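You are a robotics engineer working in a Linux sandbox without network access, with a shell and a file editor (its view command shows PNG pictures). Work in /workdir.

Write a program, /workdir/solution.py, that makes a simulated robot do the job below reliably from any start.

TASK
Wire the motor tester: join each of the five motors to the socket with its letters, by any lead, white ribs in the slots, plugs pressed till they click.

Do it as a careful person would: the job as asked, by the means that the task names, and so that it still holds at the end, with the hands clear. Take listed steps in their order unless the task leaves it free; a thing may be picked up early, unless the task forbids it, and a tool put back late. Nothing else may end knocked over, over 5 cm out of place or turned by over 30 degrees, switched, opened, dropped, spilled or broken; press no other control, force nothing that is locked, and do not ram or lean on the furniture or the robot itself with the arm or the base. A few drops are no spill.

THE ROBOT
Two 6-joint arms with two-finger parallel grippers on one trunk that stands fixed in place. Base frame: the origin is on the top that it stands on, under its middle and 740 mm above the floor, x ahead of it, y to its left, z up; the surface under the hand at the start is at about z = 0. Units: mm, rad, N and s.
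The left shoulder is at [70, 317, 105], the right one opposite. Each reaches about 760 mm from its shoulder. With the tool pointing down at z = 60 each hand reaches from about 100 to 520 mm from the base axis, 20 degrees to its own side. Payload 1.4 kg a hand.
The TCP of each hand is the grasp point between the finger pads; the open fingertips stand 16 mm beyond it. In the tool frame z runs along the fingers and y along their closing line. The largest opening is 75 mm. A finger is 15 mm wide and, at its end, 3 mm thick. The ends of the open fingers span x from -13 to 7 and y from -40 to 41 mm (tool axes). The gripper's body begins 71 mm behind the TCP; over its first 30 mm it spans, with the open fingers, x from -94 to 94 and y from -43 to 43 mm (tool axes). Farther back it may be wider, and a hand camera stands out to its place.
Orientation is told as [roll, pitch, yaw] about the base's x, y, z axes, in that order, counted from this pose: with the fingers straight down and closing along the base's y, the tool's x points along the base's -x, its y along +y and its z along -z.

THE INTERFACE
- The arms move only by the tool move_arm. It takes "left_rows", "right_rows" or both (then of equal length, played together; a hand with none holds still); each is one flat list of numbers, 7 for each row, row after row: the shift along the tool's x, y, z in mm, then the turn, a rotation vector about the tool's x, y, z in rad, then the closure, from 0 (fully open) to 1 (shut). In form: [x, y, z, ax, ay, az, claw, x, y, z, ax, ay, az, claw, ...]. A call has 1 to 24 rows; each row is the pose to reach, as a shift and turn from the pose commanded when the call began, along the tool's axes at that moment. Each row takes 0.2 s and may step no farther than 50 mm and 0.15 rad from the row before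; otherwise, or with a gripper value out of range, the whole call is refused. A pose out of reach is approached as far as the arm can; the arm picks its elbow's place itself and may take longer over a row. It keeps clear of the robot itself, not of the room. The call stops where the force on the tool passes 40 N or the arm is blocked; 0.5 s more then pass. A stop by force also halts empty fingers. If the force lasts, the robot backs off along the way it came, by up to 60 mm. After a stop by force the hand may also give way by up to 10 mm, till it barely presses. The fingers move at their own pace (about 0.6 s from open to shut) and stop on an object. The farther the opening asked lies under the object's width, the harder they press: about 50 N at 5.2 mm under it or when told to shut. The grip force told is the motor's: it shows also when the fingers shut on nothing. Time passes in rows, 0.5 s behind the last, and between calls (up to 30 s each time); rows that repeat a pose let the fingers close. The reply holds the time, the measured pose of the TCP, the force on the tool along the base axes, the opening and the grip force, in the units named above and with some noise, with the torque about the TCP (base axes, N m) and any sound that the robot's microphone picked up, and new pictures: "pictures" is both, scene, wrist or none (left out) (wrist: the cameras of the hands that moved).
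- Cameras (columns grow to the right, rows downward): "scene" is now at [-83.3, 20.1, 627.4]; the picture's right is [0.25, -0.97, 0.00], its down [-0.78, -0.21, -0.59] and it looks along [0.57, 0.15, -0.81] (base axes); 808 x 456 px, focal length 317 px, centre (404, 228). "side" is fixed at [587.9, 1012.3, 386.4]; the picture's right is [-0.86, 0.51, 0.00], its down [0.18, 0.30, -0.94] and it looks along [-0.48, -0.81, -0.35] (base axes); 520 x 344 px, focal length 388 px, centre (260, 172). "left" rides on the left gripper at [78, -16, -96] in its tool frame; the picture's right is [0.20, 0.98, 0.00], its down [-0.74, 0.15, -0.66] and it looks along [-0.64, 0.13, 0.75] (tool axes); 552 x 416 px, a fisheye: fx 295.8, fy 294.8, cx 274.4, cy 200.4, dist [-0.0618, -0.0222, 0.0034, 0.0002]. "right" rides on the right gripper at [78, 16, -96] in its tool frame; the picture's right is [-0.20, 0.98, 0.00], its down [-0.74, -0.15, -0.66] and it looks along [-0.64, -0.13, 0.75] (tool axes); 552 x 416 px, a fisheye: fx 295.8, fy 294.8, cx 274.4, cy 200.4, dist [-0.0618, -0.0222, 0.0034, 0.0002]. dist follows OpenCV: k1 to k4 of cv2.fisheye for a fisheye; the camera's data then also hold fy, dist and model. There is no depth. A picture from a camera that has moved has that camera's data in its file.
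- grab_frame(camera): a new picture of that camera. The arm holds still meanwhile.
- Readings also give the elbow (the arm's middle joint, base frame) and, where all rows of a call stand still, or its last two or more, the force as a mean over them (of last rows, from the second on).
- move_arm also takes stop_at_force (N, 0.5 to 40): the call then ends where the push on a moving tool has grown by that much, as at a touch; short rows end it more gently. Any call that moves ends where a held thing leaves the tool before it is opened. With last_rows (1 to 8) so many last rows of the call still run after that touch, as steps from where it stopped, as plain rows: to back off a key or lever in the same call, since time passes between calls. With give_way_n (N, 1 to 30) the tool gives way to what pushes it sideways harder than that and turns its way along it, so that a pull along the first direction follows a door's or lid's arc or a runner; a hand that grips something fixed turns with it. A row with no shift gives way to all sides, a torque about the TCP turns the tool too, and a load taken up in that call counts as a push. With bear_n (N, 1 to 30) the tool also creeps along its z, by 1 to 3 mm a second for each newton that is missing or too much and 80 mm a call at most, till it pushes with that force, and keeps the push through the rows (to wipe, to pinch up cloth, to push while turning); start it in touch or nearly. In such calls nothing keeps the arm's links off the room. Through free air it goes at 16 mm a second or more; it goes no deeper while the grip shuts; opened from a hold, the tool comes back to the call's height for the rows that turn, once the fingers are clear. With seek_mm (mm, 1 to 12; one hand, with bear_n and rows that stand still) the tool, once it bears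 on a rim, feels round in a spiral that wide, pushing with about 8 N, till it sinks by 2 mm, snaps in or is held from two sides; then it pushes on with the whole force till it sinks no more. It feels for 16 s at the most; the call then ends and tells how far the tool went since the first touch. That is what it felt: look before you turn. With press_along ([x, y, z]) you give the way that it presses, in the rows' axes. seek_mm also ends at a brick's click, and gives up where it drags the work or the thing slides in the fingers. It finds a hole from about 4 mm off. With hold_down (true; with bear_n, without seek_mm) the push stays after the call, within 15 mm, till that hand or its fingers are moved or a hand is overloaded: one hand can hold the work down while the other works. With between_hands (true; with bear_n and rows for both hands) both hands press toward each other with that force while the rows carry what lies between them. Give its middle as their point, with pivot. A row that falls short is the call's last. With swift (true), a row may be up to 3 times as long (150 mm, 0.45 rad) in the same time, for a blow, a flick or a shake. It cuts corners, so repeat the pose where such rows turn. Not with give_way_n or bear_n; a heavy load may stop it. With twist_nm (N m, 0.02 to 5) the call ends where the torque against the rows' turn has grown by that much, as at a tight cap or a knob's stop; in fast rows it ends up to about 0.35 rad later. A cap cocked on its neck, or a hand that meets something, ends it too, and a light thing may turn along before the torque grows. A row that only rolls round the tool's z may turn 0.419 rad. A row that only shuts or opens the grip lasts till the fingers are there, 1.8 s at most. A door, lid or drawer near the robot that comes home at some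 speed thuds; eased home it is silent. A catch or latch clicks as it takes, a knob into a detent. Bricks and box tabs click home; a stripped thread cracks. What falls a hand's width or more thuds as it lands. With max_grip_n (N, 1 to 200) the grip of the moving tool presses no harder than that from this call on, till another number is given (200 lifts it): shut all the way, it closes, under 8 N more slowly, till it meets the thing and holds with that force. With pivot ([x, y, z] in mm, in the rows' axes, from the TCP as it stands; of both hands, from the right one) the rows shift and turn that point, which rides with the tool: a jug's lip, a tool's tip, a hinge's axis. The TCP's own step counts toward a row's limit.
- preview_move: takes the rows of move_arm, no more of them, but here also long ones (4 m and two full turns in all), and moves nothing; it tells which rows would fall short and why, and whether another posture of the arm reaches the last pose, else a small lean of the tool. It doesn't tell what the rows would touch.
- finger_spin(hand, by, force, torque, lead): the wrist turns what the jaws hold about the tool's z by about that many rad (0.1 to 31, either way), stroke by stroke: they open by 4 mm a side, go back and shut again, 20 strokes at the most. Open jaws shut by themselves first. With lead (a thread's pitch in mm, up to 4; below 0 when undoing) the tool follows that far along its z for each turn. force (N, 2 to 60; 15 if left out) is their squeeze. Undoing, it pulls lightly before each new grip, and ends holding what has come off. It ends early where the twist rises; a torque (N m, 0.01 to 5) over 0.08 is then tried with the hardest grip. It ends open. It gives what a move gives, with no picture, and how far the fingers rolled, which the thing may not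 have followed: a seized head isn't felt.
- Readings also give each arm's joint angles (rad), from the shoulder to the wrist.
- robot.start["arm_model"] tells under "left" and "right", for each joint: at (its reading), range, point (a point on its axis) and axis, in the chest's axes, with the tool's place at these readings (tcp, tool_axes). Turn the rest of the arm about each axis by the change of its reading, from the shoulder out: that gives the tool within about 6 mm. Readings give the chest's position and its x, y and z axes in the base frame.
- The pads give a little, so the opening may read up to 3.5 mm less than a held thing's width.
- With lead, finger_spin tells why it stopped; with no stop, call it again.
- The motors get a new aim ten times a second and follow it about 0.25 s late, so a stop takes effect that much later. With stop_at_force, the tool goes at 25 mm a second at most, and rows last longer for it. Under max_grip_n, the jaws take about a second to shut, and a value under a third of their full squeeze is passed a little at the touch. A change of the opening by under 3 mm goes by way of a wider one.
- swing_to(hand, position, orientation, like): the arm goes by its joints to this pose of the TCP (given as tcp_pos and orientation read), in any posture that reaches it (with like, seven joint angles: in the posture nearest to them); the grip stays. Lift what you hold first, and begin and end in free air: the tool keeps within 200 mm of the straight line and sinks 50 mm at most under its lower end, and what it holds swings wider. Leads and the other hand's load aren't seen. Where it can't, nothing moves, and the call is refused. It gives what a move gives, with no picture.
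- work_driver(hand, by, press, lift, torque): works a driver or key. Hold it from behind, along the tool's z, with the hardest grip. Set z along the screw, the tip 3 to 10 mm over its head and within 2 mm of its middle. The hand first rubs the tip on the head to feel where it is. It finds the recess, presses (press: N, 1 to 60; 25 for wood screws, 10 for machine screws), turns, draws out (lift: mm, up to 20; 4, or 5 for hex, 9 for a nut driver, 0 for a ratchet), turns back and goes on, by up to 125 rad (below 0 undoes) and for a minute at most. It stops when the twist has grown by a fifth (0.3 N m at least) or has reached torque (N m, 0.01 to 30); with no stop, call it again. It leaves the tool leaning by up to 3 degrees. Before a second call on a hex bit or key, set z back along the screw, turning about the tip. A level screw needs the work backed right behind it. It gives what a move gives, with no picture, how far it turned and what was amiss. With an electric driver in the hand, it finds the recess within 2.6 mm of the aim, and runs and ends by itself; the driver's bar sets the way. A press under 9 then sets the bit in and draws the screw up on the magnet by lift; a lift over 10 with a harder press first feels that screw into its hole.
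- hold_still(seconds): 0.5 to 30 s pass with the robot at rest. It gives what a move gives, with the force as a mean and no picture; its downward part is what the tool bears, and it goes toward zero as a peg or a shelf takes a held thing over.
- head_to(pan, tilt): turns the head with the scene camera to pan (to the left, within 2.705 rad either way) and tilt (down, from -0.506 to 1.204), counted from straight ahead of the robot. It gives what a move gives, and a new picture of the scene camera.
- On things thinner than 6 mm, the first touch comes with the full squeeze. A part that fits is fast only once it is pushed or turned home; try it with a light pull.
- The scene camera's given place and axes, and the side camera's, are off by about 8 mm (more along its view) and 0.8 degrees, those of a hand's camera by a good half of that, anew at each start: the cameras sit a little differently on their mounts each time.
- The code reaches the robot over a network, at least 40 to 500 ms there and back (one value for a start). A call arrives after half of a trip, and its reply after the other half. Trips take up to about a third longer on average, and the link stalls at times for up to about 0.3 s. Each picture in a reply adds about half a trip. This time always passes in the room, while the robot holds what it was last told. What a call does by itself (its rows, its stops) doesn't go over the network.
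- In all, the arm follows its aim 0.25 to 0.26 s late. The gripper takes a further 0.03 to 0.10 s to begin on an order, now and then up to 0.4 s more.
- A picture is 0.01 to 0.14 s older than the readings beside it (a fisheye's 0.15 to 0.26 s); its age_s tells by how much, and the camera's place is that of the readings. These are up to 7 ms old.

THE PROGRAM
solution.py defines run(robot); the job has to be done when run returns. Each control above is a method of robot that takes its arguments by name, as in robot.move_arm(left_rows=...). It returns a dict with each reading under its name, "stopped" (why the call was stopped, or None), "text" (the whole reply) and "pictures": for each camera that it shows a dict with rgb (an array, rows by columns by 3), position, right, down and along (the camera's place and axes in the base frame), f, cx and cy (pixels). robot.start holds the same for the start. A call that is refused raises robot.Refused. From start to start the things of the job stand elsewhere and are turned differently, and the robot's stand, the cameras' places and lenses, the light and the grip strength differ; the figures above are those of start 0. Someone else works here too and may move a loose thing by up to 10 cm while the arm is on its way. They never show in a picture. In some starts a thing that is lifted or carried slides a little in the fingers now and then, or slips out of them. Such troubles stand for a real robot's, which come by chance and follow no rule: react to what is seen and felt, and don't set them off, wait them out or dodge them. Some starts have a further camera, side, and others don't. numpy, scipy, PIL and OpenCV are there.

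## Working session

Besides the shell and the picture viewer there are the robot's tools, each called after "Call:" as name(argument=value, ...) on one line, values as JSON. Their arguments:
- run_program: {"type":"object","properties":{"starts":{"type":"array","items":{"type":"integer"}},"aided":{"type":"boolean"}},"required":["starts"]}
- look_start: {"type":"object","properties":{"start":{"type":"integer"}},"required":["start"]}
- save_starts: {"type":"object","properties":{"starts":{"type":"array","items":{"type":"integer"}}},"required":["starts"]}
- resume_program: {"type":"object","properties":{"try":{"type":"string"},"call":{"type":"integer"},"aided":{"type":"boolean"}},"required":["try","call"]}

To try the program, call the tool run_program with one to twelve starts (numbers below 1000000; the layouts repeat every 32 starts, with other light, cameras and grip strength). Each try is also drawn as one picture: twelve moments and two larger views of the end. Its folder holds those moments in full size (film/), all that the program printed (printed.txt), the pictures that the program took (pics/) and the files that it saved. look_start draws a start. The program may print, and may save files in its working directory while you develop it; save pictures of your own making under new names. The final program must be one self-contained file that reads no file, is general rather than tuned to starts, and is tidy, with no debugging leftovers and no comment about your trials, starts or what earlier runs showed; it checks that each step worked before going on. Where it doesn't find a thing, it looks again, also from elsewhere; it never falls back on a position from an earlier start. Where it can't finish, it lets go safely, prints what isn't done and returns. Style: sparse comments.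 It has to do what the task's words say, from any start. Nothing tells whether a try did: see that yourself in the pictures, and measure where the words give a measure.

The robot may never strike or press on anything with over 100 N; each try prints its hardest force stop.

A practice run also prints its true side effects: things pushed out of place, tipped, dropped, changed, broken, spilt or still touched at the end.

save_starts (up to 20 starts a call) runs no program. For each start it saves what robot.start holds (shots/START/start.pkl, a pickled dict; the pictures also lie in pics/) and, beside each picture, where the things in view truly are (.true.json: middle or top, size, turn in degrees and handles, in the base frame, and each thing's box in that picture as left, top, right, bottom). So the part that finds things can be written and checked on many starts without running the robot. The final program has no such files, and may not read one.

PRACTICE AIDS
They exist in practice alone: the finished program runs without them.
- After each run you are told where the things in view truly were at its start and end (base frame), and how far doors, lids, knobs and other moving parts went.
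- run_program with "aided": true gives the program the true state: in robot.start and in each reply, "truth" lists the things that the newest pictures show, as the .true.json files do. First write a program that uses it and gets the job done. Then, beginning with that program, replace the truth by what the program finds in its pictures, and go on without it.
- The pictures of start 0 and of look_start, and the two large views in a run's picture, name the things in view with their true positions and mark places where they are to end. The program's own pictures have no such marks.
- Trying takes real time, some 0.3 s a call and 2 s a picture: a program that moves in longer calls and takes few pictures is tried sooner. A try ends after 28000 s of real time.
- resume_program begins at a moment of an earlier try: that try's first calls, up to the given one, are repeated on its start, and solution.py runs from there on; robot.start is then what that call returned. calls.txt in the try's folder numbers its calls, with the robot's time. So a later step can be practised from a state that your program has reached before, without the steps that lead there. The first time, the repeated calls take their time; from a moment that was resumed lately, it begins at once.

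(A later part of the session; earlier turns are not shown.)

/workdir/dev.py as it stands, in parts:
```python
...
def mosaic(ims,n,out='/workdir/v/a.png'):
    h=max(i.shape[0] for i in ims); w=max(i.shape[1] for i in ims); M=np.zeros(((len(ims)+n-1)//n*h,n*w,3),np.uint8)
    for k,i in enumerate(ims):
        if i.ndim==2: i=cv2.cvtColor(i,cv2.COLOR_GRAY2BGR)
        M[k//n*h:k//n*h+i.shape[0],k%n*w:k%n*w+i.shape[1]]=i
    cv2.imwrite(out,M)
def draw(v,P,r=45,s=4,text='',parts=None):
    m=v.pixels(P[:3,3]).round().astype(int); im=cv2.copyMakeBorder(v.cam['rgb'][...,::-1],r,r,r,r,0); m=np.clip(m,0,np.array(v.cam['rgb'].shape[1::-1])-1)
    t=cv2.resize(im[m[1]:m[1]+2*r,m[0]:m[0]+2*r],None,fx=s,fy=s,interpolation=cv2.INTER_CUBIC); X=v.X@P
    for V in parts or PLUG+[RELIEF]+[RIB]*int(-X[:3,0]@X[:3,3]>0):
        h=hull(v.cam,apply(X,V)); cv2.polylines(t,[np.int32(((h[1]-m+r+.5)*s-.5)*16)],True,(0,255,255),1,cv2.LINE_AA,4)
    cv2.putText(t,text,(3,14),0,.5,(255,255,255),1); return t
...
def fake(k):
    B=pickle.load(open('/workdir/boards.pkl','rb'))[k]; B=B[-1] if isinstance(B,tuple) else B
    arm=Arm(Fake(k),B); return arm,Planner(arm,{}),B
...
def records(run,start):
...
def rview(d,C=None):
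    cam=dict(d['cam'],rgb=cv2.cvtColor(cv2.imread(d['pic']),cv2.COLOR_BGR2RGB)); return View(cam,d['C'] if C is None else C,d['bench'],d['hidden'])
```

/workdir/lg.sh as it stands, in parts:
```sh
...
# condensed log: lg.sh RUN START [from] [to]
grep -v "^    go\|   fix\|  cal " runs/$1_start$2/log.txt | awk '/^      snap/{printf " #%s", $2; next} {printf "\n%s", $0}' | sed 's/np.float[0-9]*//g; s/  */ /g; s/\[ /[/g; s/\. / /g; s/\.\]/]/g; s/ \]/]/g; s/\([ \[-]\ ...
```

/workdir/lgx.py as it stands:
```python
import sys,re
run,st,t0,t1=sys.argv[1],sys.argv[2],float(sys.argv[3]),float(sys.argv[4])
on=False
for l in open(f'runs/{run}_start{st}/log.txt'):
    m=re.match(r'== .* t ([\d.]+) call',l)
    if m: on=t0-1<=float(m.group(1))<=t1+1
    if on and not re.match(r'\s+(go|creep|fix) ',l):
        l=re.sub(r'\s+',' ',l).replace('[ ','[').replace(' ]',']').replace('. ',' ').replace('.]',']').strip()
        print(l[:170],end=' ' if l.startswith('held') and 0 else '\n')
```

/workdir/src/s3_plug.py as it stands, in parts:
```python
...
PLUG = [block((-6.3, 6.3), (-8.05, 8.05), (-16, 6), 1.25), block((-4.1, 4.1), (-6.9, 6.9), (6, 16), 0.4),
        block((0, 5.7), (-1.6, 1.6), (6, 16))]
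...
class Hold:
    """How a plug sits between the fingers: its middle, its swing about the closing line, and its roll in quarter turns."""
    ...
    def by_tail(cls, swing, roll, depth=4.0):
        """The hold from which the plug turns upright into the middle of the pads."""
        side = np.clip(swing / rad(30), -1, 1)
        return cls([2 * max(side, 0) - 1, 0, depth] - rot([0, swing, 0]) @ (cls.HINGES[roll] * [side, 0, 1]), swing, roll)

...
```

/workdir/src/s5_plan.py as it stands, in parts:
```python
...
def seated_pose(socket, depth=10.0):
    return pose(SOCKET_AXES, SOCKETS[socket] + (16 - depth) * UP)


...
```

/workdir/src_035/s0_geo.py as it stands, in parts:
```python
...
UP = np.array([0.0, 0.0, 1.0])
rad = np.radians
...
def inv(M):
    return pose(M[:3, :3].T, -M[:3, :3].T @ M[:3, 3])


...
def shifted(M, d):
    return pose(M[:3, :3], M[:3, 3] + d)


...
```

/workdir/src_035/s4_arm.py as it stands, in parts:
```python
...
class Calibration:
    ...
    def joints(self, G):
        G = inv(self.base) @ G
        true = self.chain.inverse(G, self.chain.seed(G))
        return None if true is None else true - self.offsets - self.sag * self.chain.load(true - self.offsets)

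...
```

```bash
cd /workdir; sleep 1; ./L 036 10 14
```

```text
### 10
b[] t30 c9 P2 G0.0 s65r0 s65<7 247 6 y29 t90> H12,19s65 wt12> H-3,21s3 thr[-85 235] H-3,21s1 m l3.6 OK
b[m0] t97 c34 P2 G1.67 s75r1 s75<-27 237 8 y156 t88>k20 H14,13s75r1 wt25> H-6,21s15r1 m l3.3 OK
b[m0 b1] t162 c59 P0 POP H-0,21s2 m m m l3.2 OK
o[] t204 c76 P2 G0.41 s90r0 s90<-84 -234 6 y176 t90> H16,11s90 wt19> H-7,20s24 thr[-85 -235] H-7,21s24 m m l3.7 OK
o[m4] t270 c99 P3 G0.74 s70r3 s70<-27 -267 8 y-41 t90>k-10 H12,14s70r3 wt22> H-7,22s15r3 m m m l3.5 OK
o[m4 b4] t357 c130 P0 POP H-0,20s5 m l3.6 OK
g[] t392 c145 P2 G0.64 s90r0 s90<109 222 6 y-9 t90> H17,12s90 wt9> H-4,22s7 thr[-85 235] H-4,23s8 m m m m l3.0 OK
g[m0] t465 c171 P3 G1.06 s75r1 s75<-26 256 8 y151 t89>k10 H15,12s75r1 wt19> H-5,20s7r1 m m m l2.5 OK
g[m0 b0] t549 c200 P0 POP H-2,19s1 m l4.0 OK
r[] t582 c214 P2 G0.96 s85r0 s85<-148 184 6 y11 t90> H16,13s85 wt9> H-2,20s-1 thr[-85 235] H-1,21s0 m m m l3.3 OK
r[m0] t652 c238 P1 G1.63 s100r1 s95<-27 251 10 y-117 t90>k10 H17,9s95r1 wt32> H1,20s17r1 m m m l4.4 NO[-3 1 -11] H-1,26s27r1 m l.8 NO[0 -1 -1] H-2,27s22r3 H-1,24s19r3 mS mS mS l1.3 NO[-3 1 -1] H-2,25s20r3 H-1,24s19r3 mS mS mS l.5 NO[-3 1 -0] H-2,27s21r3 H-1,24
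r[m0] t889 c336 P3<-32 233 9 y131 t90> G6.65 s85r2 unusable !! lies badly
r[m0] t909 c340 P0 POP H-1,19s1 thr[-85 255] H-0,20s0 m m l3.2 OK
r[m0] t958 c359 P3<-32 256 8 y127 t90> G6.27 s90r2 unusable !! lies badly
r[m0] t976 c363 P0 POP H-1,18s-1 thr[-70 285] H0,18s-5 m l2.9 OK
r[m0] t1017 c379 P3<-59 205 9 y156 t90> G5.91 s85r2 unusable !! lies badly
r[m0] t1041 c384 P0 POP H-2,20s2 thr[-120 225] H-2,20s1 m l3.3 OK
r[m0] t1084 c401 P3<-72 239 8 y132 t90> !! is out of reach
r[m0] t1103 c405 P0 POP H0,22s2 thr[-30 280] H-0,22s1 m l3.3 OK
r[m0] t1144 c422 P3<39 312 8 y85 t90> G5.42 s90r2 unusable !! lies badly
r[m0] t1161 c425 P0 POP H-1,20s0 thr[-100 270] H0,20s0 m l3.7 OK
r[m0] t1201 c441 P3<-62 254 8 y125 t90> G7.63 s90r2 unusable !! lies badly
r[m0] t1225 c446 P0 POP H-1,19s1 thr[-85 235] H-2,19s1 m m m l2.9 OK
r[m0] t1267 c462 P3<-58 254 8 y126 t90> !! is out of reach
r[m0] t1285 c466 P0 POP H-2,19s1 thr[-85 255] H-2,20s2 m l4.4 OK
r[m0] t1328 c483 P3<-64 248 8 y128 t90> G2.86 s85r1 !! MOVED
r[m0] t1358 c490 P3<-64 248 8 y128 t90> !! is out of reach
r[m0] t1379 c495 P0 POP H1,18s0 thr[-70 285] H1,19s0 m l3.0 OK
r[m0] t1421 c511 P3<-22 235 8 y142 t90> G7.89 s85r2 unusable !! lies badly
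r[m0] t1441 c515 P0 POP H-2,19s0 thr[-120 225] H-2,19s-1 m l3.4 OK
r[m0] t1483 c531 P2<-57 220 8 y146 t90> END seated 7 t 1500.7
### 14
b[] t18 c6 P3 G0.28 s85r0 s85<2 230 6 y-18 t90> H14,13s85 F10 wt15> H-5,21s3 thr[-85 235] H-5,21s2 m l3.5 OK
b[m0] t86 c32 P1<-11 224 10 y-108 t90> G8.22 s-100r3 unusable !! lies badly
b[m0] t91 c33 P0 POP H-0,20s1 thr[-85 255] H-1,21s0 m m l2.9 OK
b[m0] t133 c49 P1 G0.14 s70r0 s70<-96 262 10 y-114 t86> H15,19s70 wt10> H-4,21s-13 m l3.3 OK
b[m0 b1] t198 c75 P0 POP H-0,20s-2 m l3.8 OK
y[] t230 c90 P2 G0.46 s95r0 s95<-81 -273 6 y180 t90> H16,9s95 wt12> H-2,21s0 thr[-65 -235] H-1,21s5 m l3.8 OK
y[m4] t294 c112 P2 G0.96 s80r3 s80<11 -283 8 y44 t86>k-10 H14,10s80r3 wt26> H-7,20s11r3 m l3.8 OK
y[m4 b4] t371 c137 P0 POP H-3,17s0 m l3.1 OK
g[] t403 c152 P8 G5.14 s75r2 unusable s70<92 198 6 y-119 t90> H12,12s70r2 !! is held the wrong way lay [70.3 232 17.1] [.6 -.7 .3]
g[] t470 c172 P4 G5.13 s65r2 unusable s65<81 218 6 y-153 t90> H13,18s65r2 !! is held the wrong way lay [66.5 293.3 18.4] [.7 -.6 .4]
g[] t519 c189 P3 G5.02 s65r2 unusable s65<71 274 6 y-173 t90> H12,18s65r2 !! is held the wrong way lay [5.1 289.6 19.3] [.8 -.5 .4]
g[] t568 c206 P4 G5.87 s85r2 unusable s80<20 279 6 y-136 t89> H15,15s80r2 !! is held the wrong way lay [7.7 232.2 19.2] [.7 -.6 .2]
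g[] t615 c223 P6 G5.29 s85r2 unusable s95<25 214 7 y-142 t92> H14,10s95r2 !! is held the wrong way lay [70.9 230.1 17.6] [.7 -.7 -.1]
g[] t682 c242 P4 G5.07 s70r2 unusable s70<80 219 6 y-128 t90> H14,15s70r2 !! is held the wrong way lay [66 290.9 17.1] [.7 -.6 .3]
g[] t730 c257 P4 G5.21 s80r2 unusable s80<79 278 6 y-131 t90> H14,14s80r2 !! is held the wrong way lay [6.1 289.1 18.4] [.8 -.5 .2]
g[] t780 c275 P4 G5.21 s80r2 unusable s80<20 270 6 y-150 t90> H13,14s80r2 !! is held the wrong way lay [9.1 231 18.7] [.7 -.6 .2]
g[] t831 c292 P3 G5.14 s-75r0 unusable s-75<16 217 6 y-162 t90> H-14,13s-76 !! is held the wrong way lay [-48.7 234 17.6] [-.5 .8 -.3]
g[] t878 c307 P8 G5.43 s90r2 unusable s90<-116 233 6 y-173 t90> H16,10s90r2 !! is held the wrong way lay [-115.8 244.3 17] [1 -.2 -0]
g[] t942 c326 P8 G5.0 s-65r0 unusable s-65<-100 239 8 y-103 t82> H-15,13s-64 !! is held the wrong way lay [-136.9 308.9 17.8] [-.8 .4 -.4]
g[] t1001 c342 P8 G5.0 s-65r0 unusable s-65<-94 232 8 y-106 t82> H-14,14s-65 !! is held the wrong way lay [-136.5 308.6 17.8] [-.8 .4 -.4]
g[] t1056 c357 P8 short 6.6012124110918045 None [-119.3 195.1 80] G5.07 s-70r0 unusable s-70<-97 228 8 y-106 t82> H-16,13s-71 !! is held the wrong way lay [-137.3 308.6 17.8] [-.8 .4 -.3]
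g[] t1114 c373 P8 short 7.155027623466179 None [-117.7 193.6 79.6] G5.07 s-70r0 unusable s-70<-96 228 8 y-107 t82> H-14,12s-70 !! is held the wrong way lay [-135.8 307.8 17.8] [-.8 .4 -.3]
r[] t1172 c389 P2 G0.94 s85r0 s85<-167 220 6 y-20 t90> H14,16s85 wt13> H-3,20s2 thr[-85 235] H-3,21s2 m l3.6 OK
r[m0] t1235 c414 P3 G1.26 s100r1 s90<-42 249 8 y-135 t90>k10 H13,11s90r1 wt25> H-10,20s14r1 wt43> H-13,19s6r1 m m m l3.1 OK
o[] t1353 c459 P2 G0.57 s90r0 s90<118 -213 6 y-156 t90>k-10 H16,12s90 wt16> H-5,21s15 thr[-45 -235] H-7,24s15 m m m m l2.9 OK
o[m4] t1427 c485 P3 G0.66 s70r3 s70<21 -270 8 y-16 t90>k-10 H16,14s70r3 wt22> H-8,24s24r3 m m l3.9 OK
== None [] t 1532.2 call 524 END seated 8 t 1535.6
```

```bash
cd /workdir; cat > X <<'E'
#!/bin/bash
python3 lgx.py $1 $2 $3 $4 | sed 's/np.float[0-9]*//g' | tr '\n' '|' | sed 's/|snap/ #/g' | tr '|' '\n' | python3 -c "
import sys,re,numpy as np
last=None
for l in sys.stdin:
    T=re.findall(r'<\[.*?>',l)
    if len(T)>1:
        prev=globals().get('prev',[]); keep=[t for t in T if not re.search(r'\[5[56] -?1[34]\d (69|70)\]',t)] or T[:1]
        for t in T:
            if t not in keep: l=l.replace(t,'')
    l=re.sub(r' w [\d.]+ [\d.]+','',l); print(re.sub(' +',' ',l.strip())[:160])
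"
E
chmod +x X; ./X 036 6 194 194 | sed -n '/throw/,$p' | sed 's/ T\[[^]]*\]//' | head -42; grep -n "HEARD" runs/036_start10/log.txt | tr '\n' ' ' | sed 's/ *HEARD//g'
```

```text
throw [-85 -235 145] [-85 -235 145]
held [-2.9 0 21.3] 2 0 0.89 <[36 -315 7] y169 t85> <[55 -142 92] y-90 t3> # 33
held [-2.8 -0.3 21.5] 3 0 0.9 <[36 -315 7] y171 t86> <[54 -127 79] y-90 t4> # 34
felt 2.8 lag [-1.8 3.3 7.6] nose [-1.2 5.1 -0.6] mid [-1 12.9 15.4] <[36 -315 7] y171 t86> <[54 -127 79] y-90 t4>
held [-4.3 0.3 24] 3 0 0.91 <[36 -315 7] y171 t86> <[56 -138 84] y-90 t3> # 35
miss [1.2 1.6 4.2] None
held [-4.1 0.3 24.1] 5 0 0.9 <[36 -315 7] y171 t85> <[54 -142 82] y-90 t3> # 36
miss [-1.3 -0.8 1.9] None
held [-3.6 -0.4 23.6] 5 0 0.9 <[36 -315 7] y170 t86> <[55 -140 83] y-90 t1> # 37
miss [-0.3 -0.2 2.8] None
light 1.9 [2.8, -1.2, 7.5]
pressed False [4.2 -4.4 -1.9] [2.8, -1.2, 7.5] <[36 -315 7] y171 t86> <[59 -144 79] y-90 t1>
held [-4.9 0.3 24.8] 3 0 0.9 <[35 -315 7] y171 t84> <[52 -141 95] y-90 t1> # 38
held [-4.4 -0.1 23.9] 3 0 0.91 <[36 -315 7] y172 t86> <[53 -127 79] y-90 t4> # 39
felt 0.8 lag [-2 2.4 5.3] nose [-1.4 4.6 -0.6] mid [-1.1 12.4 15.4] <[36 -315 7] y172 t86> <[53 -127 79] y-90 t4>
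held [-4.7 0.4 24.8] 4 0 0.91 <[36 -315 7] y171 t85> <[56 -138 85] y-90 t2> # 40
miss [1.7 2.3 4.2] [0 1 0]
held [-4.1 0.2 24.2] 3 0 0.89 <[36 -315 7] y171 t86> <[56 -142 82] y-90 t2> # 41
miss [1.2 -1.6 1.7] [0 1 0]
held [-5.2 0.6 25] 4 0 0.9 <[36 -315 7] y171 t86> <[54 -141 82] y-90 t2> # 42
miss [-0.5 -0.8 2.2] [0 1 0]
light 0.3 [0.4, -0.5, 3.6]
pressed False [4 -3.1 -0.3] [0.4, -0.5, 3.6] <[36 -315 7] y171 t86> <[58 -143 80] y-90 t2>
held [-4.1 0 23.9] 2 0 0.89 <[36 -315 7] y171 t85> <[54 -141 95] y-90 t2> # 43
held [-4.6 -0 24.6] 4 0 0.9 <[36 -315 7] y171 t85> <[58 -143 79] y-90 t4> # 44
felt 0.8 lag [3 -9 4.8] nose [-0 -10 -0.6] mid [0.5 -1.3 15.4] <[36 -315 7] y171 t85> <[58 -143 79] y-90 t4>
held [-4.3 -0.1 24.8] 4 0 0.9 <[37 -315 8] y171 t84> <[54 -141 85] y-90 t1> # 45
miss [0 -1 3.9] [0 -1 0]
light 1.6 [3.6, -2.4, 2.8]
pressed False [3.3 -4.9 -1.6] [3.6, -2.4, 2.8] <[36 -315 7] y171 t86> <[57 -145 80] y-90 t1>
held [-5.5 0.5 26] 4 0 0.9 <[36 -315 8] y172 t83> <[55 -140 102] y-90 t1> # 46
held [-4.1 0.1 24.3] 3 0 0.89 <[37 -315 8] y172 t84> <[54 -139 81] y-90 t3> # 47
felt 0.5 lag [0.2 -5.6 5.3] nose [-0.1 -7.1 -0.6] mid [-0.3 1.3 15.4] <[37 -315 8] y172 t84> <[54 -139 81] y-90 t3>
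held [-5.5 0.3 26.1] 5 0 0.9 <[37 -314 8] y172 t85> <[55 -139 84] y-90 t3> # 48
miss [0.7 1.2 2.8] [0.9 0 0]
held [-5.8 0.1 26.3] 5 0 0.91 <[37 -314 8] y172 t84> <[53 -140 83] y-90 t1> # 49
miss [-0.6 0 2] [0.9 0 0]
light 1.7 [3.0, -1.7, 3.5]
pressed False [3 -3.9 -1.7] [3.0, -1.7, 3.5] <[37 -314 7] y172 t86> <[56 -145 80] y-90 t1>
held [-5.2 0.2 25.4] 3 0 0.91 <[37 -314 8] y172 t83> <[52 -141 97] y-90 t1> # 50
held [-5.6 0.2 25.8] 4 0 0.91 <[37 -314 8] y173 t83> <[50 -129 79] y-90 t4> # 51
felt -2.1 lag [-3 1.9 3.2] nose [-4.6 3.1 -0.6] mid [-4.2 11 15.4] <[37 -314 8] y173 t83> <[50 -129 79] y-90 t4>
70: snap call 31 131: snap call 56 147: pop call 65 176: snap call 73 240: snap call 96 315: snap call 127 331: pop call 136 350: snap call 142 425: snap call 168 498: snap call 197 513: pop call 205 532: snap call 211 601: snap call 235 888: pop call 347 914: snap call 356 944: pop call 368 965: snap call 376 997: pop call 390 1018: snap call 398 1048: pop call 412 1069: snap call 419 1099: pop call 430 1120: snap call 438 1149: pop call 450 1180: snap call 459 1210: pop call 472 1231: snap call 480 1281: pop call 500 1302: snap call 508 1331: pop call 520 1352: snap call 528 
```

```bash
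cd /workdir; ./X 036 10 652 652 | sed -n '/pivot/,$p' | sed 's/ T\[[^]]*\]//' | head -32;  ./X 036 6 955 975 | head -20; grep -n -B6 "passed its limit" runs/036_start6/log.txt | head -8 | cut -c1-200
```

```text
pivot 0 [63 192.2 33.2] [0 -1 0] goal 2 [-24 12] expect [-4.5 1 20] 2
first 5 [-4.2 0.4 -3.2] <[58 172 35] y-89 t20>
wall 0 [-4.4 4.4 -0.8] [-1.3 -1.8 0.1] <[58 174 33] y-89 t32>
tamp [-2.8 6.1 2.8]
tamp [-3.3 5.8 0.6]
held [0.7 0.8 19.6] 17 1 0.87 <[29 244 39] y-90 t38> # 106
held [1.2 0.2 20.1] 19 1 0.9 <[-54 2 72] y-90 t16> # 107
held [1.2 0.3 20.4] 19 1 0.92 <[-47 6 58] y-89 t15> # 108
felt 5.1 lag [2.1 0.8 9.2] nose [1.1 3.7 -0.6] mid [6.8 5.6 15.3] <[-47 6 58] y-89 t15>
held [-1.7 1.1 24.6] 21 1 0.91 <[-55 3 59] y-90 t15> # 109
miss [-0.6 0.4 0.4] None
held [-1.7 0.6 24.9] 23 1 0.91 <[-54 1 62] y-90 t15> # 110
miss [0.7 -1.3 3.3] None
held [-2.1 0.6 25.2] 23 1 0.91 <[-54 3 61] y-90 t15> # 111
miss [0.5 0.4 2.4] None
light 4.4 [0.8, 0.6, 4.0]
pressed False [-2.9 1.2 -10.7] [0.8, 0.2, 22.6] <[-55 4 52] y-90 t15>
held [-1.4 1 25.5] 27 1 0.91 <[-48 1 81] y-90 t15> # 112
held [-0.2 1.7 26.2] 30 3 0.91 <[-55 2 76] y91 t3> # 113
held [-3.3 0.4 28.2] 23 3 0.88 <[-51 0 58] y91 t3> # 114
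felt -1.9 lag [0.2 1 2.4] nose [-2.2 0.5 -0.6] mid [3.7 0.6 15.4] <[-51 0 58] y91 t3>
held [-1 0.7 24.7] 21 3 0.89 <[-55 -1 59] y91 t3> # 115
miss [0.4 -0.4 1.1] None
light 0.8 [0.9, 2.3, 8.0]
pressed False [0.4 -0.7 -0.8] [0.9, 2.3, 8.0] <[-55 -1 57] y91 t3>
held [-2.3 2 26.7] 22 3 0.91 <[-55 0 73] y91 t3> # 116
held [-0.8 0 24] 19 3 0.87 <[-49 1 58] y91 t3> # 117
felt 1.2 lag [0.7 1.7 5] nose [-0.2 0.1 -0.6] mid [5.5 1.6 15.3] <[-49 1 58] y91 t3>
held [-0.8 0.7 24.2] 19 3 0.89 <[-54 1 60] y91 t4> # 118
miss [1.4 0.7 1.9] [0 1 0]
held [0.2 0.8 24] 23 3 0.89 <[-55 2 60] y91 t4> # 119
miss [1.2 2.9 0.7] [0 1 0]
== ('green', ('motor', 0), ('box', 2), 1) [] t 955.3 call 332
plug [164.7 232.5 5.9] nose [-0.2 -1 0] rib [0 -0 1] 0.92 [(0.5)] <[122 241 6] y-12 t90> <[165 232 6] y-12 t90> # 146
plug [121.3 241.5 6.5] nose [-0.2 -1 -0.1] rib [0 -0.1 1] 0.89 [(0.5)] <[122 241 6] y-12 t90> <[165 232 6] y-12 t90> # 147
grasp 1.85 90 0 True
near [121.3 242.2 6.4] [-0.2 -1 0] [0 0 1] 0.91 gap -0.3 <[122 241 6] y-12 t90> <[165 232 6] y-12 t90> # 148
near [120.9 242.1 5.8] [-0.2 -1 0] [0 0 1] 0.93 gap -0.9 <[122 241 6] y-12 t90> <[165 232 6] y-12 t90> # 149
short 4.713797057288811 stopped in row 2 (left hand): the force on the tool passed its limit at 40 N (the readings are from after the stop); the commanded pose 
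!! stopped in row 2 (left hand): the force on the tool passed its limit at 40 N (the readings are from after the stop); the commanded pose is now the measured o
== ('green', ('motor', 0), ('box', 2), 1) [] t 975.4 call 339
plug [121.7 242.4 6.4] nose [-0.2 -1 -0] rib [0 -0 1] 0.94 [(0.5)] <[122 241 6] y-12 t90> <[165 232 6] y-12 t90> # 150
plug [164.9 233.1 6.2] nose [-0.2 -1 -0] rib [0 -0 1] 0.91 [(0.5)] <[122 241 6] y-12 t90> <[165 232 6] y-12 t90> # 151
grasp 1.77 100 0 True
near [165.1 230.4 8.1] [-0.2 -1 0.1] [0 0.1 1] 0.93 gap -0.2 <[122 241 6] y-12 t90> <[165 232 6] y-12 t90> # 152
!! the plug has moved to where it cannot be taken this way
874-  near [121.3 242.2   6.4] [-0.2 -1.   0. ] [0. 0. 1.] 0.91 gap -0.3 <[122. 241.   6.] y-12 t90> <[165. 232.   6.] y-12 t90>
875-      snap 148
876-    go q [-723. 1070.  595. 1513. 1546.  689.] way [-27.  97. -80.  36. -66. -46.] lag [ -7.8  -4.8  20.4  -6.6  -9.7 -10. ] err [2.2 0.1 0.6] 
877-   fix None None call 335
878-  near [120.9 242.1   5.8] [-0.2 -1.   0. ] [0. 0. 1.] 0.93 gap -0.9 <[122. 241.   6.] y-12 t90> <[165. 232.   6.] y-12 t90>
879-      snap 149
880:  short 4.713797057288811 stopped in row 2 (left hand): the force on the tool passed its limit at 40 N (the readings are from after the stop); the commanded pose is now the measured one [125.3 258
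881:  !! stopped in row 2 (left hand): the force on the tool passed its limit at 40 N (the readings are from after the stop); the commanded pose is now the measured one
```

```bash
cd /workdir; awk '/== \(.orange.*t 194/{f=1} f' runs/036_start6/log.txt | grep -n "creep\|light\|go q\|miss\|pressed" | sed -n 18,40p | sed 's/  */ /g' | cut -c1-170; python3 - <<'E'
from dev import *
arm,plan,B=fake(6)
for s in (0,4,12):
    h=Hold.by_tail(rad(s),0,8); G=seated_pose(('motor',4),-3)@inv(h.pose)
    q=[arm.calibration.joints(shifted(G,d*UP)) for d in (7,0,-10)]
    print(s,(q[1]*1000).round(),((q[1]-q[0])*1000).round(1),((q[2]-q[1])*1000).round(1))
print(arm.chain.range.T)
E
```

```text
53: creep lag [ 0.8 12.2 3.7 -1.4 11.8 1.8] err [-0.6 -1.5 -0.6]
57: miss [-1.3 -0.8 1.9] None
58: creep lag [ 5. 10.6 7.1 -7.3 10.1 3.9] err [-0.3 1. 0.2]
62: miss [-0.3 -0.2 2.8] None
63: light 1.9 [2.8, -1.2, 7.5]
64: pressed False [ 4.2 -4.4 -1.9] [2.8, -1.2, 7.5] <[ 36. -315. 7.] y171 t86> <[ 59. -144. 79.] y-90 t1>
65: go q [ 345. 234. 1587. 1258. 1569. 389.] way [ -0. -1. -46. 47. -0. -0.] lag [ -2.1 1.2 -15.3 8.9 4.3 -1.5] err [-2. 0.3 -0.6] 
69: go q [ 314. 266. 1618. 1238. 1569. 359.] way [ 0. 3. 51. -55. 0. 0.] lag [ -2.4 16.6 15.6 -29.4 -10.4 1.7] err [-2. 2.4 5.3] 
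74: go q [ 396. 293. 1562. 1243. 1566. 446.] way [ 0. 1. 38. -39. 0. 0.] lag [ 0.7 12.1 3.8 -4.5 -0.5 -0.2] err [0.6 0.8 1.5] 
75: go q [ 397. 295. 1561. 1244. 1565. 443.] way [ 3. 4. 1. 0. 0. -2.] lag [ 4.1 13.2 -0. 2.6 1.7 -5.9] err [0.3 0.6 1.1] 
76: go q [ 400. 304. 1561. 1246. 1569. 444.] way [ 3. 3. 1. -1. 1. 0.] lag [ 3.2 7.3 1.7 -2.3 2.9 2.3] err [-0. 0.3 -1.4] 
77: go q [ 301. 253. 1618. 1231. 1552. 349.] way [-101. -56. 67. -18. -6. -100.] lag [ -8.9 -12.5 13.6 -8.1 1.3 -11.7] err [ 0.8 -2.7 0.8] 
78: go q [ 336. 262. 1597. 1236. 1564. 381.] way [ 38. 12. -14. 4. 12. 33.] lag [ 5.3 10. -9.1 7. 7.8 9.8] err [1.2 0.4 2.2] 
82: miss [1.7 2.3 4.2] [0. 1. 0.]
83: go q [ 349. 257. 1613. 1217. 1568. 390.] way [ 12. -15. 26. -22. 7. 8.] lag [ 5. -16.5 14.1 -7.8 11.1 8.4] err [ 1.4 -1.3 -0.3] 
87: miss [ 1.2 -1.6 1.7] [0. 1. 0.]
88: go q [ 342. 263. 1606. 1231. 1562. 384.] way [ -5. 9. -11. 17. -4. -6.] lag [ -6.5 12.8 -12.8 9.8 -6.7 -5.8] err [-0.3 0.1 -0.1] 
92: miss [-0.5 -0.8 2.2] [0. 1. 0.]
93: light 0.3 [0.4, -0.5, 3.6]
94: pressed False [ 4. -3.1 -0.3] [0.4, -0.5, 3.6] <[ 36. -315. 7.] y171 t86> <[ 58. -143. 80.] y-90 t2>
95: go q [ 342. 252. 1566. 1272. 1562. 392.] way [ -0. -1. -46. 47. -0. -0.] lag [ -2.2 -10.3 -18.1 15.9 6.7 -5.3] err [-0.2 -1.1 -0.6] 
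99: go q [ 316. 267. 1614. 1207. 1515. 365.] way [ 0. 3. 52. -55. 0. 0.] lag [-0.2 17.9 27.4 1.7 46. -3.4] err [ 3. -9. 4.8] 
104: go q [ 281. 226. 1658. 1212. 1568. 325.] way [ 0. 2. 38. -39. 0. 0.] lag [ -2. 7.1 13. -10. 0.7 -0.9] err [-0.9 -0.1 -1.8] 
0 [ 309.  325. 1525. 1292. 1571.  326.] [  0.    0.7  26.8 -27.5  -0.    0. ] [  0.    2.3  36.6 -38.9  -0.    0. ]
4 [ 320.  260. 1600. 1216. 1594.  337.] [  0.    1.   26.6 -27.5  -0.    0. ] [  0.    2.6  36.4 -39.   -0.    0. ]
12 [ 346.  133. 1747. 1065. 1645.  356.] [  0.    1.5  26.1 -27.6   0.    0. ] [  0.    3.4  36.  -39.3   0.    0. ]
[[-2.6 -1.5  0.  -1.5  0.  -2.1]
 [ 3.   2.1  3.1  1.5  3.1  2.1]]
```

```bash
cd /workdir; python3 - <<'E'
from dev import *
R=records('036',6); ims=[]
for n in (33,37,38,42,45,49):
    d=R[n]; v=rview(d); a=draw(v,d['P'],r=60,s=3,text=str(n),parts=[PLUG[1]]); ims.append((255*(a/255.)**.7).astype(np.uint8))
R=records('036',10)
for n in (107,111,112):
    d=R[n]; v=rview(d); a=draw(v,d['P'],r=60,s=3,text=str(n),parts=[PLUG[1]]); ims.append((255*(a/255.)**.7).astype(np.uint8))
mosaic(ims,3)
E
./X 036 6 194 194 | sed -n '/throw/,$p' | sed 's/ T\[[^]]*\]//; s/<\[3[5-9] -31[^>]*>//' | tail -n +43 | grep -v "^held\|^felt"
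```

```text
miss [0.1 1.5 1.9] [-0.9 0 0]
miss [0.3 -0.3 1.5] [-0.9 0 0]
light 1.5 [0.9, 0.4, 2.4]
pressed False [1.4 -0.8 -1.5] [0.9, 0.4, 2.4]  <[56 -140 78] y-90 t3>
miss [-0.6 1.4 2.7] None
miss [-1.1 -0.5 1] None
miss [-0.2 0.8 2.7] None
light 3.0 [1.6, -0.3, 4.7]
HEARD snap call 133
pressed True [0.5 0.8 -11] [2.5, -0.8, 17.6] 
rise ('motor', 4) [0 -0.4 0.6] 0.83  # 59
```

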